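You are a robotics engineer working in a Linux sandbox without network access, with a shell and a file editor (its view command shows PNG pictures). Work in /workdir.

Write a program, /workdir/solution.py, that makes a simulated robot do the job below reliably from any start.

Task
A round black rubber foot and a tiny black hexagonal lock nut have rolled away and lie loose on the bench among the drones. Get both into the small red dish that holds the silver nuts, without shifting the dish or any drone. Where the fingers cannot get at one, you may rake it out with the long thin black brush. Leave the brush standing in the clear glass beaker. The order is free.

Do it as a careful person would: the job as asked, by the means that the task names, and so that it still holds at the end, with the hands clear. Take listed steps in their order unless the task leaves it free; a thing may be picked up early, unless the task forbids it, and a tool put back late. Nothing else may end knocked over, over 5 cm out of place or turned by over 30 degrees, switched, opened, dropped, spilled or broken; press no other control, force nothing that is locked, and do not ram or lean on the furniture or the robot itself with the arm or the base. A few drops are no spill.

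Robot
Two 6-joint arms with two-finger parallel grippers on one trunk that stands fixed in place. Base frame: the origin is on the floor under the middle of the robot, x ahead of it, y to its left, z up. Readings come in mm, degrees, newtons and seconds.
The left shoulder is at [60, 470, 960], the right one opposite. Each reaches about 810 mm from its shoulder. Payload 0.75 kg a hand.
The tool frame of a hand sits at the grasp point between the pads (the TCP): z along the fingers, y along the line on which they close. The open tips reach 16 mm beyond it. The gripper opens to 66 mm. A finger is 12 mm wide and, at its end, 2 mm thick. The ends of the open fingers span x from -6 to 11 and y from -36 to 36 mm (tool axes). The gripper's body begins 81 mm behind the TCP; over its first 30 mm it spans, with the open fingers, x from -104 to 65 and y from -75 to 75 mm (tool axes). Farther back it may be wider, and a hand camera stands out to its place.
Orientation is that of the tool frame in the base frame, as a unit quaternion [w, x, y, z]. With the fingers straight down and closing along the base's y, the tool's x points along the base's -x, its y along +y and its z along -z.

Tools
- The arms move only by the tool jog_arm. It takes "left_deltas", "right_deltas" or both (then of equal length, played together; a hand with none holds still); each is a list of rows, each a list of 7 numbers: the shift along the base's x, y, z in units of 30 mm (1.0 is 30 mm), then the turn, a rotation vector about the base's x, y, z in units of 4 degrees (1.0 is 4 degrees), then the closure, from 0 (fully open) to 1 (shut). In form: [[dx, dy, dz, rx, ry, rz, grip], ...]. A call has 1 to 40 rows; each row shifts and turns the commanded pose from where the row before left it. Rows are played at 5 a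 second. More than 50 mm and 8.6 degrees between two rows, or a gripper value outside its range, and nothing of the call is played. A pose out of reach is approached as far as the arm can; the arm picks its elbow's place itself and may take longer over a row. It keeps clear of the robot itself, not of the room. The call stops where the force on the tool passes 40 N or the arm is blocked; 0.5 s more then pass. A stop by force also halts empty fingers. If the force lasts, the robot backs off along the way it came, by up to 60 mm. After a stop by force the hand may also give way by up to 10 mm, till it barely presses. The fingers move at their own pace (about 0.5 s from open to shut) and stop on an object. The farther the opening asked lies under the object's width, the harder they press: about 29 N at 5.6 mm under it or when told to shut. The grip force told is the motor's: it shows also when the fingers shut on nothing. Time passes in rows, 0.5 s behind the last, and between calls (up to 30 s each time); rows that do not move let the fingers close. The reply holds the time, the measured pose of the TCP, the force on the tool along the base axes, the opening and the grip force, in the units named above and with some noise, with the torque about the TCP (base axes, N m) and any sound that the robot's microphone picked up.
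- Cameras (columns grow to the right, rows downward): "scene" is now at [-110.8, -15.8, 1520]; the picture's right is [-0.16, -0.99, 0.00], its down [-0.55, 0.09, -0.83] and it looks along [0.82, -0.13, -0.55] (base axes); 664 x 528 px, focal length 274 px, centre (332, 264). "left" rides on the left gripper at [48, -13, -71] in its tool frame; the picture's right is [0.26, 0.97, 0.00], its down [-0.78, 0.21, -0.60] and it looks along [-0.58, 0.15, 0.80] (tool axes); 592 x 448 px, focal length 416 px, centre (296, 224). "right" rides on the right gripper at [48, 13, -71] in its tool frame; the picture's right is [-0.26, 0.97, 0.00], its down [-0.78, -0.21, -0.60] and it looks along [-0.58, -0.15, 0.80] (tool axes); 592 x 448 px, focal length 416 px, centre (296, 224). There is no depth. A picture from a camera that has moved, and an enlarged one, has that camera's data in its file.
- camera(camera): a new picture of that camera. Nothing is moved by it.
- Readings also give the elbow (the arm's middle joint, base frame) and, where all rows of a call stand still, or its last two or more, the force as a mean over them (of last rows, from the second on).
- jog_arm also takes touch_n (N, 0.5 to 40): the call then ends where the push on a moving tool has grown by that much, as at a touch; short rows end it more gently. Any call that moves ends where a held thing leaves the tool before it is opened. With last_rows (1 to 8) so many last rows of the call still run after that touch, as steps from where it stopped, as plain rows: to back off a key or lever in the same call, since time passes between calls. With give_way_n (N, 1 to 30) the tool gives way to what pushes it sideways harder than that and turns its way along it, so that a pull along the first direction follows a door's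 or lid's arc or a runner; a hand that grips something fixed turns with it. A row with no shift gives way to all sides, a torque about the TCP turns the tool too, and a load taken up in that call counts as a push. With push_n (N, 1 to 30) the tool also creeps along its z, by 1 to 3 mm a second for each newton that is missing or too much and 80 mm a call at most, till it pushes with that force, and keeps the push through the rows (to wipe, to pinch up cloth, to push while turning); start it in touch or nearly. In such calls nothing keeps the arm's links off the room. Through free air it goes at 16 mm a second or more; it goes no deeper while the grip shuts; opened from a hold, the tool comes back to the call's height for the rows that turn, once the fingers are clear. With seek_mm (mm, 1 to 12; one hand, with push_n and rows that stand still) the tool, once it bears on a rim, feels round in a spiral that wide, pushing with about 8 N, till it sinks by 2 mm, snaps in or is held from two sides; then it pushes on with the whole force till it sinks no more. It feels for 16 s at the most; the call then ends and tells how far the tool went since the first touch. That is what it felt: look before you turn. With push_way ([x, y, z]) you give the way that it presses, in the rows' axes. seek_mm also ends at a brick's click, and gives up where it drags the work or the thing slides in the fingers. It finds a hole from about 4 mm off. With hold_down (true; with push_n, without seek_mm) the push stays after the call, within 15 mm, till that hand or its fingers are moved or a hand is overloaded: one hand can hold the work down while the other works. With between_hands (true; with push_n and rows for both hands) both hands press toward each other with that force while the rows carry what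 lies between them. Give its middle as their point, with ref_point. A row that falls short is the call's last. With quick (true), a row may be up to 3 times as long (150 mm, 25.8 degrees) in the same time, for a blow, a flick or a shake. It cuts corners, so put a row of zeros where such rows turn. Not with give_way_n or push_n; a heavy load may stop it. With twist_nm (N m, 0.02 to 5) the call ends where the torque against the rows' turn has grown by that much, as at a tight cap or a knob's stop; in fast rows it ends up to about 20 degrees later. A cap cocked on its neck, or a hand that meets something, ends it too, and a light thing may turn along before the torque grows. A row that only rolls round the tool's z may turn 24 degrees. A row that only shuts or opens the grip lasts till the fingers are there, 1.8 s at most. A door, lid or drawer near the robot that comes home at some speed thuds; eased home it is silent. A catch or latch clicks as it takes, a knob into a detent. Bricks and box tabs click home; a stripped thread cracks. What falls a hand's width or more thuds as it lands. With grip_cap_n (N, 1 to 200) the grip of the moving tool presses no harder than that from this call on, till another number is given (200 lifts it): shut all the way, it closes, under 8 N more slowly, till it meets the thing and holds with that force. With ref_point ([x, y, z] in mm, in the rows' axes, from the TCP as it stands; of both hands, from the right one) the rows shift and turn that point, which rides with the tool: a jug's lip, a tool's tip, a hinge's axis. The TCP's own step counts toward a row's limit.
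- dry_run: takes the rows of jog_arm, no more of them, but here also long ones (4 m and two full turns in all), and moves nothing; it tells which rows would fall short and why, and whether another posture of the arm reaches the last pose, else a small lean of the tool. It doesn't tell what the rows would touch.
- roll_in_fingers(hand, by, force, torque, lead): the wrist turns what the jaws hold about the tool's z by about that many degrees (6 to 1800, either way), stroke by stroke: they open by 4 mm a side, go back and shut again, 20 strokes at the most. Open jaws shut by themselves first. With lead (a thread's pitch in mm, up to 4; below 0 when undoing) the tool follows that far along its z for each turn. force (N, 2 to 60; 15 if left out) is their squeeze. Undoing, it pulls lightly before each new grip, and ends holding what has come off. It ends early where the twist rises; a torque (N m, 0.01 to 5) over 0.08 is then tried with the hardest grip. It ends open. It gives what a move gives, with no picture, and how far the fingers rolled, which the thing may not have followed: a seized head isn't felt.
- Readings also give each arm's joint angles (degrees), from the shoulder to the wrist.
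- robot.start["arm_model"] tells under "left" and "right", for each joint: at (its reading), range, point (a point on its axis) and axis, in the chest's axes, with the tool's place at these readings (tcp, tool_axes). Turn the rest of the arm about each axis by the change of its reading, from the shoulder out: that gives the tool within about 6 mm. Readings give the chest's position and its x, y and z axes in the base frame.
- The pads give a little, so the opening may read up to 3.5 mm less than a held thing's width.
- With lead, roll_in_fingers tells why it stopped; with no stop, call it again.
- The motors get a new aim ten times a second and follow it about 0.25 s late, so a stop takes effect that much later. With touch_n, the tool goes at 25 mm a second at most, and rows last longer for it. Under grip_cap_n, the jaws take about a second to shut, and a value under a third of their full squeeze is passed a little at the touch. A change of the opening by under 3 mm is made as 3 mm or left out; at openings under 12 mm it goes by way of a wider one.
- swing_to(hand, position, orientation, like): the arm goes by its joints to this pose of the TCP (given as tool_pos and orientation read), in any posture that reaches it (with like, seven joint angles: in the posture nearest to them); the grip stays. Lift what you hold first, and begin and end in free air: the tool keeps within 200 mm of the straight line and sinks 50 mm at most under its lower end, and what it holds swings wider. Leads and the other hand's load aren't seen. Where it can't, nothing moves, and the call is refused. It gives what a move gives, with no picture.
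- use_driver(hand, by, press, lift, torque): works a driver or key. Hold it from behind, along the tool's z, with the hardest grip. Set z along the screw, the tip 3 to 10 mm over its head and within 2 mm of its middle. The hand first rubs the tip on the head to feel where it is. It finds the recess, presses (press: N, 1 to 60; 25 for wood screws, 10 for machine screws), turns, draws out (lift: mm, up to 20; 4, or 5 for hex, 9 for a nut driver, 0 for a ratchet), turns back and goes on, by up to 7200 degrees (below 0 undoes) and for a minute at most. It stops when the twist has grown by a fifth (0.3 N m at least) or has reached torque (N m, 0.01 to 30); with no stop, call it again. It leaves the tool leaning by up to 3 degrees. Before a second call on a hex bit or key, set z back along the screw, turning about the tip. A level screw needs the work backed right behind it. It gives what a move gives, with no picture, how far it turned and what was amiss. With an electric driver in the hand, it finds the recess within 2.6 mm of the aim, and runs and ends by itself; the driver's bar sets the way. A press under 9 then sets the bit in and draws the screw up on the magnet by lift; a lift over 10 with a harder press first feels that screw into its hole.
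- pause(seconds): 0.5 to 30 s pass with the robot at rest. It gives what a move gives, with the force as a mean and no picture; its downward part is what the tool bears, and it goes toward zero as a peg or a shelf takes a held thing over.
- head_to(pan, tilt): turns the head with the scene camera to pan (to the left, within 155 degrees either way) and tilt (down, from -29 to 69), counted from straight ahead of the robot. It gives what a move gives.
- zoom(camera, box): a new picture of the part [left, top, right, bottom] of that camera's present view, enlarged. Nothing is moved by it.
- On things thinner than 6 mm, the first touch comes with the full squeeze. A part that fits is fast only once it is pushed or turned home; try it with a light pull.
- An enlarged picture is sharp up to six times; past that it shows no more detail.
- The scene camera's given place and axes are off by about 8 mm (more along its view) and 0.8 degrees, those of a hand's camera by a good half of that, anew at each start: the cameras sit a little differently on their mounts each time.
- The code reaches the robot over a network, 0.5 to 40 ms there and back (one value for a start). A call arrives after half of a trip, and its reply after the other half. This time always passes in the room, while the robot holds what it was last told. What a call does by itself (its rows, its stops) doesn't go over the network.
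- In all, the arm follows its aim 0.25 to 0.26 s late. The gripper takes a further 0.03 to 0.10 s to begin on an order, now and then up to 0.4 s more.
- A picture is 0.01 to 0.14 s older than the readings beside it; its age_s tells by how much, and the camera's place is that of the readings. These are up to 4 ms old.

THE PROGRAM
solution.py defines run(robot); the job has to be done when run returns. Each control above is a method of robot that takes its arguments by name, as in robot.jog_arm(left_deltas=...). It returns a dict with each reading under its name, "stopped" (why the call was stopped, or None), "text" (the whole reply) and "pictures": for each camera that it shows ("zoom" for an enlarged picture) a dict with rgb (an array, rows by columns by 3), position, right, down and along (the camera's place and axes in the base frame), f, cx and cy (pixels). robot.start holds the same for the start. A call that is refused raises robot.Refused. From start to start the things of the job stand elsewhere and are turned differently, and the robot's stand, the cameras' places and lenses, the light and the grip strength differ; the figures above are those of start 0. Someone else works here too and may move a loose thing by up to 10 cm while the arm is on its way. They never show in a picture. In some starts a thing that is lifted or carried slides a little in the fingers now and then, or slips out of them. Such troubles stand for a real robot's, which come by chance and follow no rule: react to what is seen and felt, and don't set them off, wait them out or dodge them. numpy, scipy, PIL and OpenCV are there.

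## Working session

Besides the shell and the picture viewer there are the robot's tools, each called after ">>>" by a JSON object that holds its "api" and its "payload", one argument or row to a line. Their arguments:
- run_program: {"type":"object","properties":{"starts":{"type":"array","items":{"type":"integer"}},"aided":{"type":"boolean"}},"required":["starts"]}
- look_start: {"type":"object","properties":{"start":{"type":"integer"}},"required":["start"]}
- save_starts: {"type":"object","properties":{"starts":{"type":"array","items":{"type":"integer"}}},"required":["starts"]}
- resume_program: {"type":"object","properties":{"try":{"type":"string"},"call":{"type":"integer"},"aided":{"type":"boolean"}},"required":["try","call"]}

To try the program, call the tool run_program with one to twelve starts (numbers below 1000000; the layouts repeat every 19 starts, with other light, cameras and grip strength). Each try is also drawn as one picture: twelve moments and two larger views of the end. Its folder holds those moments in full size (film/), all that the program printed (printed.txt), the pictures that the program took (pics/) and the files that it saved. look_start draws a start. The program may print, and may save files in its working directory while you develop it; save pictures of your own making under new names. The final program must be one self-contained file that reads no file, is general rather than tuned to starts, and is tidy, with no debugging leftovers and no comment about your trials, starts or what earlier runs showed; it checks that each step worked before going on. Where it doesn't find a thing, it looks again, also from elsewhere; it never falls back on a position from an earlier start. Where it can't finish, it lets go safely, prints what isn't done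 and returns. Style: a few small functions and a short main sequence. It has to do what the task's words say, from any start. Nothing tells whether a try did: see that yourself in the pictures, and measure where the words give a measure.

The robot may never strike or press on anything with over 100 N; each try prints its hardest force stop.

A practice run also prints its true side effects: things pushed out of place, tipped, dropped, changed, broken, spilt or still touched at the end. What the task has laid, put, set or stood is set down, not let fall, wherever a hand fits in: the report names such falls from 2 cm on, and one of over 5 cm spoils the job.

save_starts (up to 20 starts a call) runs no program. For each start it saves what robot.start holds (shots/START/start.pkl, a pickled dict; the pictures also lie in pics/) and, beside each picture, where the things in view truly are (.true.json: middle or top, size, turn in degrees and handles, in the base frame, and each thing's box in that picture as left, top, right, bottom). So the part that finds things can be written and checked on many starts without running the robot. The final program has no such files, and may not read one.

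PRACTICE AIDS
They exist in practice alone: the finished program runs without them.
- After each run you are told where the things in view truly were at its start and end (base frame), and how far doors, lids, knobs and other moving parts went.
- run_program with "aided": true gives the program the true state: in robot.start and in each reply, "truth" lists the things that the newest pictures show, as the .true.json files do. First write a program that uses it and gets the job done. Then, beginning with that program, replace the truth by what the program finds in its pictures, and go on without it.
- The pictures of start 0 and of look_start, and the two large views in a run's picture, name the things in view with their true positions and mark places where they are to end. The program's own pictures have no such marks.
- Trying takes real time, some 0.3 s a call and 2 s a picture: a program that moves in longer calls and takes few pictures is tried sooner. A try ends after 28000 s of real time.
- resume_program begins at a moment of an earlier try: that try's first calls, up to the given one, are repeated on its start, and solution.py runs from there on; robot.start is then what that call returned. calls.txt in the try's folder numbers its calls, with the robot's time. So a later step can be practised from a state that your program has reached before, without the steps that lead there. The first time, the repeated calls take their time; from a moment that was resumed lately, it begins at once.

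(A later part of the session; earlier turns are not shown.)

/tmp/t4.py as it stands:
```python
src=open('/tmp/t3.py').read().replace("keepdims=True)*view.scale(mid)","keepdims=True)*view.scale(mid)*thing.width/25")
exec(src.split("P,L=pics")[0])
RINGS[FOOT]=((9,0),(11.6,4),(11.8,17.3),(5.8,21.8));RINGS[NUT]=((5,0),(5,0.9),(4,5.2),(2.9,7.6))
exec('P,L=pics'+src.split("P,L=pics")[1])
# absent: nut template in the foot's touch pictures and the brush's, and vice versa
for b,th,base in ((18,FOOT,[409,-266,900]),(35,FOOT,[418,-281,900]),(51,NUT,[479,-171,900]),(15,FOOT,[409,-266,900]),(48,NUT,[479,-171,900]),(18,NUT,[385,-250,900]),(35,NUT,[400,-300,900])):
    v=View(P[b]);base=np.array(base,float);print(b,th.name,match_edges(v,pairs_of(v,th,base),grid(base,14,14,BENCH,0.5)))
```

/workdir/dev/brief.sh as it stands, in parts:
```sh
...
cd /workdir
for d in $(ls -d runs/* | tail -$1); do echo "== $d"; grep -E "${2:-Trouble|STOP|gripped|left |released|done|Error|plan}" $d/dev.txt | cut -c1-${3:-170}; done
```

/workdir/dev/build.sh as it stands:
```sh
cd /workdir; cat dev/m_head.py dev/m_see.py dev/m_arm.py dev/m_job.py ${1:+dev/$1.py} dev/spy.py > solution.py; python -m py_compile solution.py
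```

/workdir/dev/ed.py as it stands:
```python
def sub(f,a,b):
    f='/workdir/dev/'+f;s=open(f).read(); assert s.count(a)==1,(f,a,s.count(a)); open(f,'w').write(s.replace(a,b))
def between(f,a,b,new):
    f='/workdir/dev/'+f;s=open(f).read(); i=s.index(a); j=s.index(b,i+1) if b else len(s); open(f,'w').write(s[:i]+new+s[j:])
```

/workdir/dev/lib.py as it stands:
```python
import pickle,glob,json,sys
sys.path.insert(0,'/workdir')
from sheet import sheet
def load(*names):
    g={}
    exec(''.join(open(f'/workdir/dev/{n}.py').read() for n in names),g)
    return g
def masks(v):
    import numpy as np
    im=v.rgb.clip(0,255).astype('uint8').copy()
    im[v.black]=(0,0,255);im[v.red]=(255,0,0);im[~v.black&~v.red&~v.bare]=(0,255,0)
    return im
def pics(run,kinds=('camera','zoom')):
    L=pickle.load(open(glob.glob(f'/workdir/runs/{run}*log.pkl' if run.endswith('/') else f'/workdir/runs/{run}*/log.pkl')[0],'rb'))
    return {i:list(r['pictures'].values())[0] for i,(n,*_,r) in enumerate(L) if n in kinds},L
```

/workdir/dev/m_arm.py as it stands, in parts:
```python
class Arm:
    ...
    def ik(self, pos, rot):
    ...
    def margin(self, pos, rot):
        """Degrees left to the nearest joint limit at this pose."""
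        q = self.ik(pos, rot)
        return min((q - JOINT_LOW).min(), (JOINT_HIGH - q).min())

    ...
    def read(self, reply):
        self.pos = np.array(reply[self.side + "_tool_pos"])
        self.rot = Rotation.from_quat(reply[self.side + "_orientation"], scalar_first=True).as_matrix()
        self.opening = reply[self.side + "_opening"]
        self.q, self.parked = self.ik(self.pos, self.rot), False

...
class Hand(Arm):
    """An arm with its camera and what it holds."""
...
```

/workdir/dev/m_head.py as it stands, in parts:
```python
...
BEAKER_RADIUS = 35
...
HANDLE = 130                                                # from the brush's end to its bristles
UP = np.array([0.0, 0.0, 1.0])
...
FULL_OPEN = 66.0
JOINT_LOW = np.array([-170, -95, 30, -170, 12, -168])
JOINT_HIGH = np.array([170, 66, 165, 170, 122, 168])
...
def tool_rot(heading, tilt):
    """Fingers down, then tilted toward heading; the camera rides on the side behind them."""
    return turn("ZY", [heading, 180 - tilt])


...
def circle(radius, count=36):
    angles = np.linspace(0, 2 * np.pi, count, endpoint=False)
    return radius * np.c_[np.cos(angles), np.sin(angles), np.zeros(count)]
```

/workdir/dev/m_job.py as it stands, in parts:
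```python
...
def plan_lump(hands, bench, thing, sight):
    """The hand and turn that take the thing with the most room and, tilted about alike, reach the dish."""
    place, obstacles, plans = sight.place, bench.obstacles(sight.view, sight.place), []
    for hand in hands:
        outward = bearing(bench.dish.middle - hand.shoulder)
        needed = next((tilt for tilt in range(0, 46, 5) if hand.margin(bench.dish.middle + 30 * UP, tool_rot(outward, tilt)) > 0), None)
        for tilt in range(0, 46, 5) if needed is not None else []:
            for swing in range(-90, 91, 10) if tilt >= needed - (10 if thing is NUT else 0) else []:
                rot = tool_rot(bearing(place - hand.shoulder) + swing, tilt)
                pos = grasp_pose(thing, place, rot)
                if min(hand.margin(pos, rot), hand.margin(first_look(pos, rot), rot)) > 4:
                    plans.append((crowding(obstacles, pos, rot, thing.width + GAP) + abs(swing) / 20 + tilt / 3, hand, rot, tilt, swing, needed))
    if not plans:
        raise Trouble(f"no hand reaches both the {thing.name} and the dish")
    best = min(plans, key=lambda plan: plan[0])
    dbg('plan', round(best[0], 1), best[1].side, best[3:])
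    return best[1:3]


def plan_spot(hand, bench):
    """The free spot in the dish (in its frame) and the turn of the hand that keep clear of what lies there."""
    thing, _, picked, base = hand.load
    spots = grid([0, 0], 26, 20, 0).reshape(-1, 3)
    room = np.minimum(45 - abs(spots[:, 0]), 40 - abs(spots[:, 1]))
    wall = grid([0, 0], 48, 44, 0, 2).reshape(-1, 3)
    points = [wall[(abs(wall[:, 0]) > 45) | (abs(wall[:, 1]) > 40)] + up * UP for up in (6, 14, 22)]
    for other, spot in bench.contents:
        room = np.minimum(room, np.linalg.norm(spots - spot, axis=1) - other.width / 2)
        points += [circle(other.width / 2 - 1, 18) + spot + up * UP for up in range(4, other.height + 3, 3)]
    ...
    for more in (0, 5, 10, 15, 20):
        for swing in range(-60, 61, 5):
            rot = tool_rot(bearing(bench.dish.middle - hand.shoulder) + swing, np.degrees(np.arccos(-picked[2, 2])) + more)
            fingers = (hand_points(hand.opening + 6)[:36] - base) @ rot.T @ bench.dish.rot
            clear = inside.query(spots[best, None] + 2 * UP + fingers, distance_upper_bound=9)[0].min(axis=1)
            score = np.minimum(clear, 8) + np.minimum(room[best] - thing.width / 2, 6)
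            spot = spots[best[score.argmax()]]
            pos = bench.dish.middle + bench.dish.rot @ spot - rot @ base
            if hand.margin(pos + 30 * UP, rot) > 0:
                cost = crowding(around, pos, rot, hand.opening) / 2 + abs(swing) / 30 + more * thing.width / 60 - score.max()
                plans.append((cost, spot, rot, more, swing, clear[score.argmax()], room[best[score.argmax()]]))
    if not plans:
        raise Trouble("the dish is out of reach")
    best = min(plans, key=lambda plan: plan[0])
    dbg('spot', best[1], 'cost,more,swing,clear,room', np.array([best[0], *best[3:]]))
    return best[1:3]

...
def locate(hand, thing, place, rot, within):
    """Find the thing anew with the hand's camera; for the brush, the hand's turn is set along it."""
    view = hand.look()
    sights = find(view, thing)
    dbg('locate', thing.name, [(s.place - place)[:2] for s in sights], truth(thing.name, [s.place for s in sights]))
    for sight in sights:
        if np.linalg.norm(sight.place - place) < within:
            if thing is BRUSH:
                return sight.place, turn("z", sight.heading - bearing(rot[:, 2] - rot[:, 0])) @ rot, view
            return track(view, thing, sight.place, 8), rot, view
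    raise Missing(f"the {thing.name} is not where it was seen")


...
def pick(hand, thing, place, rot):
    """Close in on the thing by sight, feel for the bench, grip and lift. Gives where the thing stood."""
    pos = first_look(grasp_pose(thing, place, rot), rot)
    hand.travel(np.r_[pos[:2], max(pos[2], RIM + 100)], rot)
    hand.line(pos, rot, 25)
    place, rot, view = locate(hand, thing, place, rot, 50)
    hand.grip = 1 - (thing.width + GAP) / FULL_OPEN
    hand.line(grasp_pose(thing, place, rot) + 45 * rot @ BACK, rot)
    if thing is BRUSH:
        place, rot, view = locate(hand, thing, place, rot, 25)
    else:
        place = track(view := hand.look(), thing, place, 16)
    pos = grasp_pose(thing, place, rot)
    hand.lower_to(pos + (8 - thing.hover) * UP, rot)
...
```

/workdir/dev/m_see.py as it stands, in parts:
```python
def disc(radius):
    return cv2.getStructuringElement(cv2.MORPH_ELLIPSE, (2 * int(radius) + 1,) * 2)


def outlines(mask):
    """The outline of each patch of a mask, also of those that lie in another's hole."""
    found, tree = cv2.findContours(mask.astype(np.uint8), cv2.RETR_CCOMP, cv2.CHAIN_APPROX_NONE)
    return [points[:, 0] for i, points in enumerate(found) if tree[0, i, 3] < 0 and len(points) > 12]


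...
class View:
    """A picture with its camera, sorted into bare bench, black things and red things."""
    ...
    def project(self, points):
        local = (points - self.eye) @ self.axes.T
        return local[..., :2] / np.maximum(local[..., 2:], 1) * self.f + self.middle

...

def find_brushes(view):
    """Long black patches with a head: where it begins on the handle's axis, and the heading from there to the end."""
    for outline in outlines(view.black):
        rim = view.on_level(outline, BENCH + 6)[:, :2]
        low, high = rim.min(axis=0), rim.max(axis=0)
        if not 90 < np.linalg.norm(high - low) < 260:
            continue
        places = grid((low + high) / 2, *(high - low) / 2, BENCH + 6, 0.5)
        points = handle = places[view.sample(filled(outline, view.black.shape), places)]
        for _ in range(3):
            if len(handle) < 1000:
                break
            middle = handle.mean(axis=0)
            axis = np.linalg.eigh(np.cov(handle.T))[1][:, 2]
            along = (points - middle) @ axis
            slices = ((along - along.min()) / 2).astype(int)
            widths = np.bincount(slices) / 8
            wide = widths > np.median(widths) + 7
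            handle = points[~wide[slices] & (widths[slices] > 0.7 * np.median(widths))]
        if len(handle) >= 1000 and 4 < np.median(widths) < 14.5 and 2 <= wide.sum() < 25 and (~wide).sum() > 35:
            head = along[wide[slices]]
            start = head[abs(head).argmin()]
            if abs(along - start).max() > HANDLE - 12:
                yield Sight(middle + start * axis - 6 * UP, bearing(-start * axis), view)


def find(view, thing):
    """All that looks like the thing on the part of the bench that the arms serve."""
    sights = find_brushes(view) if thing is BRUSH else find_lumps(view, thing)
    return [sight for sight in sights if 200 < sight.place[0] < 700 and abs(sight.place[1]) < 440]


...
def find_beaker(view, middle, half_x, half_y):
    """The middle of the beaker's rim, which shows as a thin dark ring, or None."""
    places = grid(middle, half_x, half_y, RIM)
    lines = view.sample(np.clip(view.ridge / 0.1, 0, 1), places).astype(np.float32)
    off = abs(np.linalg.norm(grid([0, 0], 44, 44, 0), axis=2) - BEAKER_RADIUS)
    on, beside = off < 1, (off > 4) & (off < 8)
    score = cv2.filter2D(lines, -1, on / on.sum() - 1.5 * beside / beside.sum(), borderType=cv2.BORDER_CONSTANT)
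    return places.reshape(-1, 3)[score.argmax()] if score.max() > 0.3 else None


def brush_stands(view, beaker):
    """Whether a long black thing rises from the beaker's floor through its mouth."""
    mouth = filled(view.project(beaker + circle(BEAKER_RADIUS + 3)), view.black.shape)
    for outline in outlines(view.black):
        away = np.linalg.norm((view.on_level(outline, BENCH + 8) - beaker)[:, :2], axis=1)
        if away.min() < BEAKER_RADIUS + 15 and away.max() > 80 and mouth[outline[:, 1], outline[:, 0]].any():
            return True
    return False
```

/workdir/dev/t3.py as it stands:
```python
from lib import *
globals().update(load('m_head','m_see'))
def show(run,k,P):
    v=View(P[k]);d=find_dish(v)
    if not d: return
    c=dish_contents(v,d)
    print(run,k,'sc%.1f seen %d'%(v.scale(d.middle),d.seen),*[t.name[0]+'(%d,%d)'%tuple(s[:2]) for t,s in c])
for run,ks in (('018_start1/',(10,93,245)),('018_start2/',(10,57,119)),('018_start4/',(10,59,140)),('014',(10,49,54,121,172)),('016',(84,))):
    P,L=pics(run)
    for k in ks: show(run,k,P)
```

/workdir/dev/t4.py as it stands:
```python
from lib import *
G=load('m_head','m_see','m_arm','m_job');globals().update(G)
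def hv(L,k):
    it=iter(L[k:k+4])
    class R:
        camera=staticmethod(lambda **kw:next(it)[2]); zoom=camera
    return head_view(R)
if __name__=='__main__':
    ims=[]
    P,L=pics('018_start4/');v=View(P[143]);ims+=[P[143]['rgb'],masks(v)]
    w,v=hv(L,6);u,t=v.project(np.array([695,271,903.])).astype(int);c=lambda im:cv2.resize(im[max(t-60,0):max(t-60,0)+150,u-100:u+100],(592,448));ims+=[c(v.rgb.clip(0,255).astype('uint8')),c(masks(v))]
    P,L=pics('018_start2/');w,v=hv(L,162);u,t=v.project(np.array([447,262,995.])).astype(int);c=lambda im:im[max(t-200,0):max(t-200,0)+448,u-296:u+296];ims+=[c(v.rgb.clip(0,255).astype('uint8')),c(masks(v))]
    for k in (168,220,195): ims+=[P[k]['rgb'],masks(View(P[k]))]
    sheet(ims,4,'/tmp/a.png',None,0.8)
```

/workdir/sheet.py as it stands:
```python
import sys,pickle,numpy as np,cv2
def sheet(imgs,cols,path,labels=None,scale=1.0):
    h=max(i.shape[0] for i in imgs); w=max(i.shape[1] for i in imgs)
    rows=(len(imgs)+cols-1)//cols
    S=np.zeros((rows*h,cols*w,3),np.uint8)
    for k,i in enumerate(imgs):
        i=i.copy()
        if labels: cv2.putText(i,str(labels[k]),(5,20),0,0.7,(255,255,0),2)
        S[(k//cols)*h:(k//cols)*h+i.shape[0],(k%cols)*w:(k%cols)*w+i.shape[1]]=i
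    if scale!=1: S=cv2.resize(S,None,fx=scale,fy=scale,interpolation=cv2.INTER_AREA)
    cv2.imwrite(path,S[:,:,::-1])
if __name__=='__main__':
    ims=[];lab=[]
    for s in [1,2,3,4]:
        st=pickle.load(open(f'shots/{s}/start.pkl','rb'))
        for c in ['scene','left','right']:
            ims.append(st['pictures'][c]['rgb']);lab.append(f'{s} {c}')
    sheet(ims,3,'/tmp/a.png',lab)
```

```bash
cd /workdir; grep -v mount runs/019_start8/dev.txt | sed -n '2,19p' | cut -c1-190; grep -E "^\[(110|126|123|137) " runs/019_start4/dev.txt | cut -c1-220; cd dev; python - <<'E'
from lib import *
G=load('m_head','m_see','m_arm','m_job');globals().update(G)
from t4 import hv
ims=[]
P,L=pics('019_start4/')
for k in (110,126): v=View(P[k]);ims+=[P[k]['rgb'],masks(v)]
P,L=pics('019_start5/');w,v=hv(L,141);u,t=v.project(np.array([604,274,995.])).astype(int);c=lambda im:cv2.resize(im[0:224,u-148:u+148],None,fx=2,fy=2);ims+=[c(v.rgb.clip(0,255).astype('uint8')),c(masks(v))]
print(find_beaker(v,[500,150],230,400))
w,v=hv(L,174);ims+=[c(v.rgb.clip(0,255).astype('uint8')),c(masks(v))]
sheet(ims,4,'/tmp/a.png',None,0.7)
E
```

```text
[10 9] bench: beaker [458. 127. 995.] dish [479.7  -5.7] sights [[[381.0, -262.0]], [[436.0, -158.0]], [[369.0, 148.0]]] placed ['s']
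[10 9] plan 17.4 right (5, -80, 15)
[13 14] locate lock nut [([42.6, -0.7])] ('true', [410.0, -263.0, 904.0], 0, [([13.2,  0.1])])
[13 14] track [0. 0. 0.] 73
[15 17] track [-9.5  1.   0. ] 60
[24 27] touch [0.5 0.  0.2 0.6 2.5 4.4] [6.6, 4.5, 19.4]
[26 28] track [-2.5  2.   0. ] 60
[26 28] level 899.8 off [-4.  -0.6  1.1]
[31 34] track [-0.5  0.   0. ] 63
[31 34] level 899.8 off [ 0.2 -0.7  0.1]
[32 37] soft 9.1 [ 1.1  1.5 -1.3]
[33 38] gripped 8.7 899.8 [4.1, 0.6, 7.0]
[34 39] lifted 8.4 base [ 2.3 -0.  16.3]
[34 39] spot [11.  0.  0.] cost,more,swing,clear,room [ 0.2 15.  25.   2.  10.8]
[36 45] dish [-5.6  1.6 -2.7] twist [-0.7 -0.8  5.9] seen 183 54.9 ('true', [506.0, -3.0, 911.0], 0, [([-1.7,  1.2])])
[38 47] dish [-5.1  1.5 -0.6] twist [-1.4 -2.3  4. ] seen 196 67.2 ('true', [506.0, -3.0, 911.0], 0, [([-0.9,  1.8])])
Trouble: the right arm cannot reach there
[49 62] touch [-0.2 -0.5 -0.5 -0.3 -0.7  0.1  2.   4. ] [5.7, 3.5, 19.1]
[110 120] mount [ 44.8 -12.7 -62.9] 67 [ 44.8 -12.7 -62.9]
[110 120] locate brush [] ('true', [347.0, 52.0, 906.0], 90, [])
[123 136] plan 2.1 left ((-44.629189858292186), 35, 0, -20)
[126 141] mount [ 42.6 -10.2 -57.3] 65 [ 44.3 -12.7 -63.2]
[126 141] locate brush [] ('true', [347.0, 52.0, 906.0], 90, [])
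[137 152] contents r(6,-2) l(-19,-2) s(19,-17) s(-23,11) s(27,16) s(0,18) s(-26,-15) s(-7,-30)
[137 152] bench: beaker [551. 245. 995.] dish [455.  -99.2] sights [[[697.0, 272.0]], [], []] placed ['s', 'l', 'r']
[628. 279. 995.]
```

View /tmp/a.png

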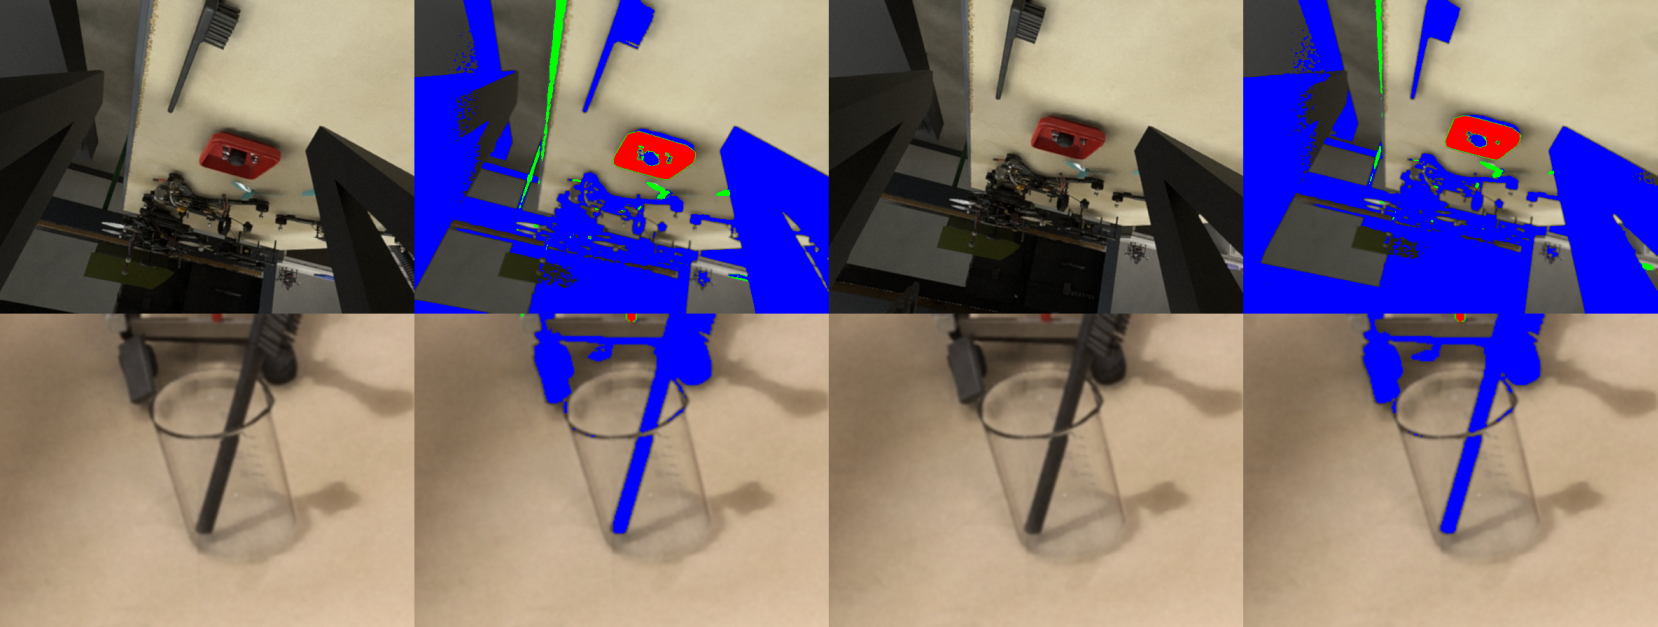

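```bash
cd /workdir; grep -E "^\[(145|178) .*bench" runs/019_start5/dev.txt | cut -c1-150; cd dev; python - <<'E'
from lib import *
src=open('m_see.py').read().replace("            if abs(along - start).max() > HANDLE - 12:","            print('len',abs(along - start).max(),np.median(widths),middle+start*axis)\n            if 1:").replace("        if away.min() <","        if away.min()<80: print(away.min(),away.max())\n        if away.min() <").replace("    return places.reshape(-1, 3)[score.argmax()] if score.max() > 0.3","    print('beaker score',score.max())\n    return places.reshape(-1, 3)[score.argmax()] if score.max() > 0.3")
G=load('m_head');exec(src,G);globals().update(G)
from t4 import hv
P,L=pics('019_start4/')
for k in (110,126): list(find_brushes(View(P[k])))
P,L=pics('019_start5/')
for k in (6,99,141,174):
    w,v=hv(L,k);b=find_beaker(v,[500,150],230,400);print(b,brush_stands(v,b))
E
```

```text
[145 179] bench: beaker [628. 279. 995.] dish [512.9  21.6] sights [[], [], []] placed ['s', 'r', 'l']
[178 219] bench: beaker [628. 278. 995.] dish [512.9  21.6] sights [[], [], []] placed ['s', 'r', 'l']
len 112.00778731492446 5.375 [338.5502394  114.10174676 906.        ]
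len 106.00027746300245 5.0 [338.90848831 124.14594334 906.        ]
beaker score 0.40102473
[628. 278. 995.] False
beaker score 0.40618777
[628. 278. 995.] False
beaker score 0.33172122
16.171034748825456 92.78651627174523
[628. 279. 995.] False
beaker score 0.32691884
17.163763357292396 93.03955114078748
[628. 278. 995.] True
```

```bash
cd /workdir/dev; python - <<'E'
from ed import *
sub('m_see.py','def find_brushes(view):','def find_brushes(view, slack):')
sub('m_see.py','> HANDLE - 12:','> HANDLE - slack:')
sub('m_see.py','''def find(view, thing):
    """All that looks like the thing on the part of the bench that the arms serve."""
    sights = find_brushes(view) if''','''def find(view, thing, slack=12):
    """All that looks like the thing on the part of the bench that the arms serve; the brush may seem short by slack."""
    sights = find_brushes(view, slack) if''')
sub('m_job.py','    sights = find(view, thing)\n','    sights = find(view, thing, slack=45)\n')
sub('m_job.py','locate(hand, thing, place, rot, 50)','locate(hand, thing, place, rot, 60)')
sub('m_see.py','score.max() > 0.3 else','score.max() > 0.22 else')
sub('m_see.py','circle(BEAKER_RADIUS + 3)), view.black.shape)\n    for outline in outlines(view.black):','circle(BEAKER_RADIUS + 6)), view.black.shape)\n    for outline in outlines(cv2.morphologyEx(np.uint8(view.black), cv2.MORPH_CLOSE, disc(3))):')
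sub('m_job.py','def plan_spot(hand, bench):','def plan_spot(hand, bench, shift):')
sub('m_job.py','plan_spot(hand, bench)\n','plan_spot(hand, bench, shift)\n')
sub('m_job.py','if hand.margin(pos + 30 * UP, rot) > 0:','if hand.margin(pos + shift + 30 * UP, rot) > 3:')
sub('m_job.py','hand.margin(bench.dish.middle + 30 * UP, tool_rot(outward, tilt)) > 0)','hand.margin(bench.dish.middle + 30 * UP, tool_rot(outward, tilt)) > 5)')
E
sh build.sh; grep -h spot ../runs/018*/dev.txt ../runs/019*/dev.txt | head -14; python - <<'E'
from lib import *
G=load('m_head','m_see','m_arm','m_job');globals().update(G)
P,L=pics('019_start8/')
class R: start=L[0][2]
h=Hand(R,'right')
for r in (560,580,590,600,610,620,640,660,680):
    print(r,[round(h.ik(h.shoulder*[1,1,0]+[r,0,945],tool_rot(0,t))[2]) for t in range(0,46,5)])
print(h.crook)
E
```

```text
[33 37] spot [-10.   0.   0.] cost,more,swing,clear,room [-1.1 10.  10.   4.2 10.7]
[69 82] spot [-10.   0.   0.] cost,more,swing,clear,room [-2.2 10.  10.   5.7 10.7]
[175 212] spot [14.  3.  0.] cost,more,swing,clear,room [-2.7  5.  40.   4.2 14.3]
[34 41] spot [-11.   1.   0.] cost,more,swing,clear,room [-7.6  0.   0.   4.6  8.5]
[94 109] spot [10.  0.  0.] cost,more,swing,clear,room [ -3.4   0.  -20.    2.5  14.1]
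[34 37] spot [-22.  -1.   0.] cost,more,swing,clear,room [ -8.4   0.  -45.    7.9   7.5]
[116 127] spot [10.  1.  0.] cost,more,swing,clear,room [ -3.6   0.  -40.    5.5  14.1]
[33 36] spot [-22.  -2.   0.] cost,more,swing,clear,room [ -8.5   0.  -45.    7.9   7.5]
[83 91] spot [ 8. -1.  0.] cost,more,swing,clear,room [ 0.3  0.   5.   1.3 14.2]
[34 40] spot [-24.  -2.   0.] cost,more,swing,clear,room [  1.   10.  -25.    6.5   7.5]
[78 92] spot [10.  0.  0.] cost,more,swing,clear,room [  2.8   0.  -15.    4.2  14.5]
[33 39] spot [ 9. -2.  0.] cost,more,swing,clear,room [-1.4 15.  15.   5.1  9.6]
[91 108] spot [-11.  -2.   0.] cost,more,swing,clear,room [ -4.1   0.  -10.    2.5  14.5]
[34 39] spot [11.  0.  0.] cost,more,swing,clear,room [ 0.2 15.  25.   2.  10.8]
560 [38, 49, 58, 66, 73, 79, 84, 90, 94, 99]
580 [11, 36, 48, 57, 65, 72, 78, 84, 89, 93]
590 [11, 25, 42, 53, 61, 68, 75, 81, 86, 91]
600 [11, 11, 34, 47, 57, 64, 71, 77, 83, 88]
610 [11, 11, 22, 41, 52, 60, 68, 74, 80, 85]
620 [11, 11, 11, 32, 46, 56, 64, 70, 76, 82]
640 [11, 11, 11, 11, 31, 45, 55, 63, 69, 75]
660 [11, 11, 11, 11, 11, 28, 43, 53, 61, 68]
680 [11, 11, 11, 11, 11, 11, 25, 42, 52, 59]
11.2200790312868
```

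```bash
cd /workdir/dev; sed -i 's/JOINT_LOW = np.array(\[-170, -95, 30,/JOINT_LOW = np.array([-170, -95, 40,/' m_head.py; sh build.sh; sed -i 's/"${2:-Trouble|STOP|gripped|left |released|done|Error|plan}"/"${2:-Trouble|gripped|left \\(|released|done|Error}"/' brief.sh; cat brief.sh
```

```text
# usage: brief.sh N pattern  (last N runs)
cd /workdir
for d in $(ls -d runs/* | tail -$1); do echo "== $d"; grep -E "${2:-Trouble|gripped|left \(|released|done|Error}" $d/dev.txt | cut -c1-${3:-170}; done
```

>>> {"api": "run_program", "payload": {
  "starts": [8,9,10,11,12],
  "aided": true
}}

```text
start 8: the program ran to its end; ended at 192 s after 160 calls; force stops 0; side effects: none; picture: runs/020_start8/film.png
truly, at the start (base frame, mm): rubber foot middle [462.0, -156.0, 911.0], turned -162.0 degrees; nut dish middle [506.0, -3.0, 911.0], turned 67.0 degrees; lock nut middle [410.0, -263.0, 904.0], turned -70.0 degrees; flux brush middle [397.0, 102.0, 906.0], turned -90.0 degrees; lab beaker middle [480.0, 129.0, 947.0], turned 84.0 degrees; propeller nut middle [441.0, -225.0, 938.0], turned -90.0 degrees; long-range drone motor middle [441.0, -225.0, 920.0], turned to 0.0 degrees (shut 0.0, open 360.0); spare nut middle [503.0, 25.0, 906.0], turned 102.0 degrees; spare nut middle [526.0, 12.0, 906.0], turned 73.0 degrees; spare nut middle [510.0, -36.0, 906.0], turned 86.0 degrees; screw-on propeller middle [373.0, -475.0, 1000.0], turned -90.0 degrees; cargo drone motor middle [379.0, -486.0, 987.0], turned to -0.0 degrees (shut 0.0, open 360.0); long-range drone middle [535.0, -355.0, 945.0], turned -94.0 degrees; long-range drone motor middle [412.0, -468.0, 920.0], turned to 0.0 degrees (shut 0.0, open 360.0); propeller middle [582.0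, -191.0, 904.0], turned 157.0 degrees
truly, at the end (base frame, mm): rubber foot middle [504.0, -18.0, 913.0], turned -163.0 degrees; nut dish middle [506.0, -4.0, 911.0], turned 67.0 degrees; lock nut middle [511.0, 6.0, 906.0], turned -65.0 degrees; flux brush middle [477.0, 110.0, 977.0], turned 117.0 degrees; lab beaker middle [480.0, 129.0, 947.0], turned 83.0 degrees; cargo drone tracking ball middle [412.0, -559.0, 1109.0], turned 178.0 degrees; cargo drone tracking ball middle [411.0, -543.0, 1076.0], turned 178.0 degrees; screw-on propeller middle [373.0, -475.0, 1000.0], turned -90.0 degrees; cargo drone motor middle [379.0, -486.0, 987.0], turned to -0.0 degrees (shut 0.0, open 360.0); propeller nut middle [412.0, -468.0, 938.0], turned -90.0 degrees; long-range drone motor middle [412.0, -468.0, 920.0], turned to 0.0 degrees (shut 0.0, open 360.0); cargo drone middle [489.0, -628.0, 1000.0], turned 178.0 degrees; propeller nut middle [441.0, -225.0, 938.0], turned -90.0 degrees; screw-on propeller middle [585.0, -482.0, 1000.0], turned -90.0 degrees; long-range drone motor middle [441.0, -225.0, 920.0], turned to 0.0 degrees (shut 0.0, open 360.0); cargo drone motor middle [591.0, -493.0, 987.0], turned to -0.0 degrees (shut 0.0, open 360.0)
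truly, parts that move: long-range drone motor turns from 0 (shut) to 360 (open) degrees: 0 at the start, 0 to 0 on the way, 0 at the end; cargo drone motor turns from 0 (shut) to 360 (open) degrees: -0 at the start, -0 to -0 on the way, -0 at the end; long-range drone motor turns from 0 (shut) to 360 (open) degrees: 0 at the start, 0 to 0 on the way, 0 at the end; cargo drone motor turns from 0 (shut) to 360 (open) degrees: -0 at the start, -0 to -0 on the way, -0 at the end; cargo drone motor turns from 0 (shut) to 360 (open) degrees: -0 at the start, -0 to -0 on the way, -0 at the end; long-range drone motor turns from 0 (shut) to 360 (open) degrees: 0 at the start, 0 to 0 on the way, 0 at the end; cargo drone motor turns from 0 (shut) to 360 (open) degrees: -0 at the start, -0 to -0 on the way, -0 at the end; scout drone motor turns from 0 (shut) to 360 (open) degrees: -0 at the start, -0 to -0 on the way, -0 at the end

start 9: the program ran to its end; ended at 274 s after 231 calls; force stops 0; side effects: none; picture: runs/020_start9/film.png
truly, at the start (base frame, mm): rubber foot middle [402.0, -163.0, 911.0], turned -112.0 degrees; nut dish middle [505.0, 6.0, 911.0], turned -29.0 degrees; lock nut middle [410.0, -263.0, 904.0], turned -70.0 degrees; flux brush middle [397.0, 102.0, 906.0], turned -90.0 degrees; lab beaker middle [578.0, 279.0, 947.0], turned -65.0 degrees; propeller nut middle [441.0, -225.0, 938.0], turned -90.0 degrees; long-range drone motor middle [441.0, -225.0, 920.0], turned to 0.0 degrees (shut 0.0, open 360.0); spare nut middle [517.0, -15.0, 906.0], turned -23.0 degrees; screw-on propeller middle [373.0, -475.0, 1000.0], turned -90.0 degrees; cargo drone motor middle [379.0, -486.0, 987.0], turned to -0.0 degrees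 (shut 0.0, open 360.0); long-range drone middle [535.0, -355.0, 945.0], turned -94.0 degrees; propeller middle [582.0, -191.0, 904.0], turned 157.0 degrees; calibration key middle [655.0, 613.0, 945.0], slid to -0.0 (shut 0.0, open 2.0); long-range drone motor middle [412.0, -468.0, 920.0], turned to 0.0 degrees (shut 0.0, open 360.0)
truly, at the end (base frame, mm): rubber foot middle [495.0, 9.0, 913.0], turned -86.0 degrees; nut dish middle [502.0, 7.0, 911.0], turned -29.0 degrees; lock nut middle [523.0, -2.0, 906.0], turned -72.0 degrees; flux brush middle [583.0, 251.0, 973.0], turned 120.0 degrees; lab beaker middle [579.0, 279.0, 947.0], turned -66.0 degrees; cargo drone tracking ball middle [412.0, -559.0, 1109.0], turned 178.0 degrees; cargo drone tracking ball middle [411.0, -543.0, 1076.0], turned 178.0 degrees; screw-on propeller middle [373.0, -475.0, 1000.0], turned -90.0 degrees; cargo drone motor middle [379.0, -486.0, 987.0], turned to -0.0 degrees (shut 0.0, open 360.0); propeller nut middle [412.0, -468.0, 938.0], turned -90.0 degrees; long-range drone motor middle [412.0, -468.0, 920.0], turned to 0.0 degrees (shut 0.0, open 360.0); cargo drone middle [489.0, -628.0, 1000.0], turned 178.0 degrees; propeller nut middle [441.0, -225.0, 938.0], turned -90.0 degrees; screw-on propeller middle [585.0, -482.0, 1000.0], turned -90.0 degrees; long-range drone motor middle [441.0, -225.0, 920.0], turned to 0.0 degrees (shut 0.0, open 360.0); cargo drone motor middle [591.0, -493.0, 987.0], turned to -0.0 degrees (shut 0.0, open 360.0)
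truly, parts that move: long-range drone motor turns from 0 (shut) to 360 (open) degrees: 0 at the start, 0 to 0 on the way, 0 at the end; cargo drone motor turns from 0 (shut) to 360 (open) degrees: -0 at the start, -0 to -0 on the way, -0 at the end; calibration key slides from 0 (shut) to 2 (open) mm: -0 at the start, -0 to -0 on the way, -0 at the end; long-range drone motor turns from 0 (shut) to 360 (open) degrees: 0 at the start, 0 to 0 on the way, 0 at the end; cargo drone motor turns from 0 (shut) to 360 (open) degrees: -0 at the start, -0 to -0 on the way, -0 at the end; cargo drone motor turns from 0 (shut) to 360 (open) degrees: -0 at the start, -0 to -0 on the way, -0 at the end; cargo drone motor turns from 0 (shut) to 360 (open) degrees: -0 at the start, -0 to -0 on the way, -0 at the end; long-range drone motor turns from 0 (shut) to 360 (open) degrees: 0 at the start, 0 to 0 on the way, 0 at the end

start 10: the program ran to its end; ended at 178 s after 148 calls; force stops 0; side effects: none; picture: runs/020_start10/film.png
truly, at the start (base frame, mm): rubber foot middle [411.0, -87.0, 911.0], turned -20.0 degrees; nut dish middle [519.0, -6.0, 911.0], turned 76.0 degrees; lock nut middle [410.0, -263.0, 904.0], turned -70.0 degrees; flux brush middle [397.0, 102.0, 906.0], turned -90.0 degrees; lab beaker middle [549.0, 254.0, 947.0], turned 16.0 degrees; propeller nut middle [441.0, -225.0, 938.0], turned -90.0 degrees; long-range drone motor middle [441.0, -225.0, 920.0], turned to 0.0 degrees (shut 0.0, open 360.0); spare nut middle [499.0, -24.0, 906.0], turned 91.0 degrees; spare nut middle [528.0, -38.0, 906.0], turned 95.0 degrees; screw-on propeller middle [373.0, -475.0, 1000.0], turned -90.0 degrees; propeller middle [582.0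, -191.0, 904.0], turned 157.0 degrees; cargo drone motor middle [379.0, -486.0, 987.0], turned to -0.0 degrees (shut 0.0, open 360.0); long-range drone middle [535.0, -355.0, 945.0], turned -94.0 degrees; calibration key middle [655.0, 613.0, 945.0], slid to -0.0 (shut 0.0, open 2.0)
truly, at the end (base frame, mm): rubber foot middle [518.0, -19.0, 913.0], turned -57.0 degrees; nut dish middle [519.0, -6.0, 911.0], turned 76.0 degrees; lock nut middle [524.0, 5.0, 906.0], turned -5.0 degrees; flux brush middle [567.0, 237.0, 971.0], turned 134.0 degrees; lab beaker middle [549.0, 253.0, 947.0], turned 16.0 degrees; cargo drone tracking ball middle [412.0, -559.0, 1109.0], turned 178.0 degrees; cargo drone tracking ball middle [411.0, -543.0, 1076.0], turned 178.0 degrees; screw-on propeller middle [373.0, -475.0, 1000.0], turned -90.0 degrees; cargo drone motor middle [379.0, -486.0, 987.0], turned to -0.0 degrees (shut 0.0, open 360.0); propeller nut middle [412.0, -468.0, 938.0], turned -90.0 degrees; long-range drone motor middle [412.0, -468.0, 920.0], turned to 0.0 degrees (shut 0.0, open 360.0); cargo drone middle [489.0, -628.0, 1000.0], turned 178.0 degrees; propeller nut middle [441.0, -225.0, 938.0], turned -90.0 degrees; screw-on propeller middle [585.0, -482.0, 1000.0], turned -90.0 degrees; cargo drone motor middle [591.0, -493.0, 987.0], turned to -0.0 degrees (shut 0.0, open 360.0); long-range drone motor middle [441.0, -225.0, 920.0], turned to 0.0 degrees (shut 0.0, open 360.0)
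truly, parts that move: long-range drone motor turns from 0 (shut) to 360 (open) degrees: 0 at the start, 0 to 0 on the way, 0 at the end; cargo drone motor turns from 0 (shut) to 360 (open) degrees: -0 at the start, -0 to -0 on the way, -0 at the end; calibration key slides from 0 (shut) to 2 (open) mm: -0 at the start, -0 to -0 on the way, -0 at the end; long-range drone motor turns from 0 (shut) to 360 (open) degrees: 0 at the start, 0 to 0 on the way, 0 at the end; long-range drone motor turns from 0 (shut) to 360 (open) degrees: 0 at the start, 0 to 0 on the way, 0 at the end; cargo drone motor turns from 0 (shut) to 360 (open) degrees: -0 at the start, -0 to -0 on the way, -0 at the end; cargo drone motor turns from 0 (shut) to 360 (open) degrees: -0 at the start, -0 to -0 on the way, -0 at the end; long-range drone motor turns from 0 (shut) to 360 (open) degrees: 0 at the start, 0 to 0 on the way, 0 at the end

start 11: the program ran to its end; ended at 190 s after 156 calls; force stops 0; side effects: none; picture: runs/020_start11/film.png
truly, at the start (base frame, mm): rubber foot middle [487.0, -222.0, 911.0], turned 115.0 degrees; nut dish middle [558.0, -79.0, 911.0], turned 19.0 degrees; lock nut middle [460.0, -313.0, 904.0], turned -70.0 degrees; flux brush middle [447.0, 52.0, 906.0], turned -90.0 degrees; lab beaker middle [614.0, 229.0, 947.0], turned -164.0 degrees; propeller nut middle [491.0, -275.0, 938.0], turned -90.0 degrees; long-range drone motor middle [491.0, -275.0, 920.0], turned to 0.0 degrees (shut 0.0, open 360.0); spare nut middle [532.0, -72.0, 906.0], turned 35.0 degrees; spare nut middle [537.0, -104.0, 906.0], turned 38.0 degrees; spare nut middle [553.0, -63.0, 906.0], turned 68.0 degrees; spare nut middle [563.0, -97.0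, 906.0], turned 43.0 degrees; spare nut middle [576.0, -58.0, 906.0], turned 55.0 degrees; spare nut middle [582.0, -84.0, 906.0], turned 26.0 degrees
truly, at the end (base frame, mm): rubber foot middle [551.0, -82.0, 913.0], turned 114.0 degrees; nut dish middle [559.0, -80.0, 911.0], turned 19.0 degrees; lock nut middle [572.0, -72.0, 906.0], turned 54.0 degrees; flux brush middle [620.0, 211.0, 977.0], turned 140.0 degrees; lab beaker middle [614.0, 229.0, 947.0], turned -164.0 degrees; cargo drone tracking ball middle [462.0, -609.0, 1109.0], turned 178.0 degrees; cargo drone tracking ball middle [461.0, -593.0, 1076.0], turned 178.0 degrees; screw-on propeller middle [423.0, -525.0, 1000.0], turned -90.0 degrees; cargo drone motor middle [429.0, -536.0, 987.0], turned to -0.0 degrees (shut 0.0, open 360.0); propeller nut middle [462.0, -518.0, 938.0], turned -90.0 degrees; long-range drone motor middle [462.0, -518.0, 920.0], turned to -0.0 degrees (shut 0.0, open 360.0); propeller nut middle [491.0, -275.0, 938.0], turned -90.0 degrees; long-range drone motor middle [491.0, -275.0, 920.0], turned to 0.1 degrees (shut 0.0, open 360.0); long-range drone middle [584.0, -405.0, 945.0], turned -94.0 degrees; cargo drone middle [539.0, -678.0, 1000.0], turned 178.0 degrees
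truly, parts that move: long-range drone motor turns from 0 (shut) to 360 (open) degrees: 0 at the start, 0 to 0 on the way, -0 at the end; cargo drone motor turns from 0 (shut) to 360 (open) degrees: -0 at the start, -0 to -0 on the way, -0 at the end; long-range drone motor turns from 0 (shut) to 360 (open) degrees: 0 at the start, 0 to 0 on the way, -0 at the end; long-range drone motor turns from 0 (shut) to 360 (open) degrees: 0 at the start, 0 to 0.1 on the way, 0.1 at the end; long-range drone motor turns from 0 (shut) to 360 (open) degrees: 0 at the start, 0 to 0 on the way, -0 at the end; training drone motor turns from 0 (shut) to 360 (open) degrees: -0 at the start, -0 to -0 on the way, -0 at the end; scout drone motor turns from 0 (shut) to 360 (open) degrees: -0 at the start, -0 to -0 on the way, -0 at the end; scout drone motor turns from 0 (shut) to 360 (open) degrees: -0 at the start, -0 to -0 on the way, -0 at the end

start 12: the program ran to its end; ended at 370 s after 322 calls; force stops 0; side effects: none; picture: runs/020_start12/film.png
truly, at the start (base frame, mm): rubber foot middle [335.0, -207.0, 911.0], turned 145.0 degrees; nut dish middle [444.0, -12.0, 911.0], turned -164.0 degrees; lock nut middle [360.0, -313.0, 904.0], turned -70.0 degrees; flux brush middle [347.0, 52.0, 906.0], turned -90.0 degrees; lab beaker middle [442.0, 179.0, 947.0], turned -58.0 degrees; propeller nut middle [391.0, -275.0, 938.0], turned -90.0 degrees; long-range drone motor middle [391.0, -275.0, 920.0], turned to 0.0 degrees (shut 0.0, open 360.0); calibration key middle [605.0, 563.0, 945.0], slid to -0.0 (shut 0.0, open 2.0); propeller middle [532.0, -241.0, 904.0], turned 157.0 degrees; pitch stick middle [653.0, 571.0, 969.0], turned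 to 0.0 degrees (shut 0.0, open 24.0); scout drone motor middle [695.0, 359.0, 1059.0], turned to -0.0 degrees (shut 0.0, open 360.0); long-range drone middle [485.0, -405.0, 945.0], turned -94.0 degrees; propeller nut middle [590.0, -286.0, 938.0], turned -90.0 degrees; roll gimbal middle [653.0, 571.0, 936.0], turned to -0.0 degrees (shut 0.0, open 24.0); throttle stick middle [640.0, 659.0, 966.0], turned to -24.0 degrees (shut -24.0, open 24.0); long-range drone motor middle [590.0, -286.0, 920.0], turned to 0.0 degrees (shut 0.0, open 360.0)
truly, at the end (base frame, mm): rubber foot middle [337.0, -208.0, 911.0], turned 151.0 degrees; nut dish middle [449.0, -9.0, 911.0], turned -164.0 degrees; lock nut middle [433.0, -16.0, 906.0], turned -22.0 degrees; flux brush middle [442.0, 157.0, 977.0], turned 117.0 degrees; lab beaker middle [442.0, 178.0, 947.0], turned -59.0 degrees; cargo drone tracking ball middle [362.0, -609.0, 1109.0], turned 178.0 degrees; cargo drone tracking ball middle [361.0, -593.0, 1076.0], turned 178.0 degrees; screw-on propeller middle [323.0, -525.0, 1000.0], turned -90.0 degrees; cargo drone motor middle [329.0, -536.0, 987.0], turned to -0.0 degrees (shut 0.0, open 360.0); propeller nut middle [362.0, -518.0, 938.0], turned -90.0 degrees; long-range drone motor middle [362.0, -518.0, 920.0], turned to 0.0 degrees (shut 0.0, open 360.0); long-range drone motor middle [391.0, -275.0, 920.0], turned to 0.0 degrees (shut 0.0, open 360.0); screw-on propeller middle [535.0, -532.0, 1000.0], turned -90.0 degrees; long-range drone middle [485.0, -405.0, 945.0], turned -94.0 degrees; cargo drone motor middle [541.0, -543.0, 987.0], turned to -0.0 degrees (shut 0.0, open 360.0); cargo drone middle [439.0, -678.0, 1000.0], turned 178.0 degrees
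truly, parts that move: long-range drone motor turns from 0 (shut) to 360 (open) degrees: 0 at the start, 0 to 0 on the way, 0 at the end; calibration key slides from 0 (shut) to 2 (open) mm: -0 at the start, -0 to -0 on the way, -0 at the end; pitch stick turns from 0 (shut) to 24 (open) degrees: 0 at the start, 0 to 0 on the way, 0 at the end; scout drone motor turns from 0 (shut) to 360 (open) degrees: -0 at the start, -0 to -0 on the way, -0 at the end; roll gimbal turns from 0 (shut) to 24 (open) degrees: -0 at the start, -0 to -0 on the way, -0 at the end; throttle stick turns from -24 (shut) to 24 (open) degrees: -24 at the start, -24 to -24 on the way, -24 at the end; long-range drone motor turns from 0 (shut) to 360 (open) degrees: 0 at the start, 0 to 0 on the way, 0 at the end; cargo drone motor turns from 0 (shut) to 360 (open) degrees: -0 at the start, -0 to -0 on the way, -0 at the end
```

```bash
cd /workdir; sh dev/brief.sh 5 "" 130
```

```text
== runs/020_start10
[34 37] gripped 8.7 899.8 [-5.8, -5.0, 1.5]
[50 57] left ('err', ([ 0.9, -2.2]), 'z', 902.0, 'tilt', 0, 'dish', [519.0, -6.0])
[81 93] gripped 21.3 902.8 [5.3, 4.5, 7.1]
[94 108] left ('err', ([-2.9, -0.2]), 'z', 902.0, 'tilt', 0, 'dish', [519.0, -6.0])
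[102 115] plan 1.0 left ((-43.20137483571389), 30, 0, -20)
[125 144] gripped 6.5 897.6 [-1.3, -0.8, 4.0]
[140 171] released ('brush-beaker', ([ 18., -16.,  24.]), [894.0, 1048.0], 'tilt', 59, 'beaker', [549.0, 253.0, 947.0], 0)
All done.
== runs/020_start11
[33 37] gripped 8.2 901.0 [-1.9, -2.1, 3.9]
[49 59] left ('err', ([1. , 1.7]), 'z', 902.0, 'tilt', 0, 'dish', [559.0, -80.0])
[81 96] gripped 21.1 900.4 [-4.4, -1.2, 1.8]
[98 114] left ('err', ([2.8, 2.7]), 'z', 902.0, 'tilt', 0, 'dish', [559.0, -80.0])
[106 120] plan 1.5 left ((-33.179012253855575), 35, 0, -10)
[128 150] gripped 5.9 899.0 [12.7, -8.3, 0.2]
[148 181] released ('brush-beaker', ([  6., -18.,  30.]), [901.0, 1053.0], 'tilt', 83, 'beaker', [614.0, 229.0, 947.0], 0)
All done.
== runs/020_start12
[33 37] gripped 8.8 901.4 [-1.7, -1.1, 6.5]
Trouble: the right arm stopped: stopped in row 3 (right hand): the held thing left the tool; the commanded pose is now the measure
[71 85] gripped 8.5 902.6 [5.2, 7.1, -0.2]
[87 102] left ('err', ([-6.3,  0.7]), 'z', 901.0, 'tilt', 98, 'dish', [449.0, -9.0])
Trouble: the rubber foot is not where it was seen
Trouble: the rubber foot or its goal is nowhere in sight
[160 182] gripped 21.1 903.8 [-4.0, -3.5, 2.8]
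Trouble: the dish is not where it was seen
[185 207] plan 18.7 left ((-59.49198935573932), 30, 0, -20)
[208 237] gripped 5.8 898.9 [4.5, -3.9, 8.0]
[229 268] released ('brush-beaker', ([  0., -21.,  30.]), [901.0, 1054.0], 'tilt', 83, 'beaker', [442.0, 178.0, 947.0], 0)
Trouble: the rubber foot is not where it was seen
Trouble: the rubber foot or its goal is nowhere in sight
[303 349] gripped 20.7 903.8 [-2.1, -3.0, 3.4]
Trouble: the dish is not where it was seen
Not done: rubber foot
== runs/020_start8
Trouble: the lock nut is no longer before the fingers
[45 52] gripped 9.1 901.1 [-0.6, -0.7, 3.9]
[61 71] left ('err', ([-0.8, -1.7]), 'z', 902.0, 'tilt', 0, 'dish', [506.0, -4.0])
[90 104] gripped 20.5 902.4 [-3.3, -3.6, 3.5]
[104 119] left ('err', ([-2.7, -1.6]), 'z', 902.0, 'tilt', 0, 'dish', [506.0, -4.0])
[112 126] plan 5.3 left ((-40.73968140761102), 30, 16, 0)
[131 152] gripped 5.7 903.4 [2.0, -1.6, 6.3]
[152 185] released ('brush-beaker', ([ -3., -19.,  30.]), [901.0, 1053.0], 'tilt', 83, 'beaker', [480.0, 129.0, 947.0], 0)
All done.
== runs/020_start9
Trouble: the lock nut is no longer before the fingers
[51 56] gripped 8.8 900.8 [0.9, 4.6, 9.2]
[67 76] left ('err', ([ 0.3, -0.3]), 'z', 902.0, 'tilt', 0, 'dish', [502.0, 7.0])
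[97 110] gripped 21.2 901.2 [4.5, 4.6, 8.1]
[115 129] left ('err', ([0.1, 2.6]), 'z', 902.0, 'tilt', 0, 'dish', [502.0, 7.0])
[123 136] plan 1.0 left ((-41.368930856053055), 30, 0, -20)
Trouble: the brush is not where it was seen
[139 158] plan 3.4 left ((-41.368930856053055), 30, 0, -20)
Trouble: the brush is not where it was seen
Trouble: the brush or its goal is nowhere in sight
[183 208] plan 5.2 left ((-31.368930856053055), 20, 8, -10)
[202 234] gripped 5.9 906.1 [-7.7, 6.8, 0.8]
[223 265] released ('brush-beaker', ([  4., -28.,  26.]), [895.0, 1051.0], 'tilt', 61, 'beaker', [579.0, 279.0, 947.0], 0)
All done.
```

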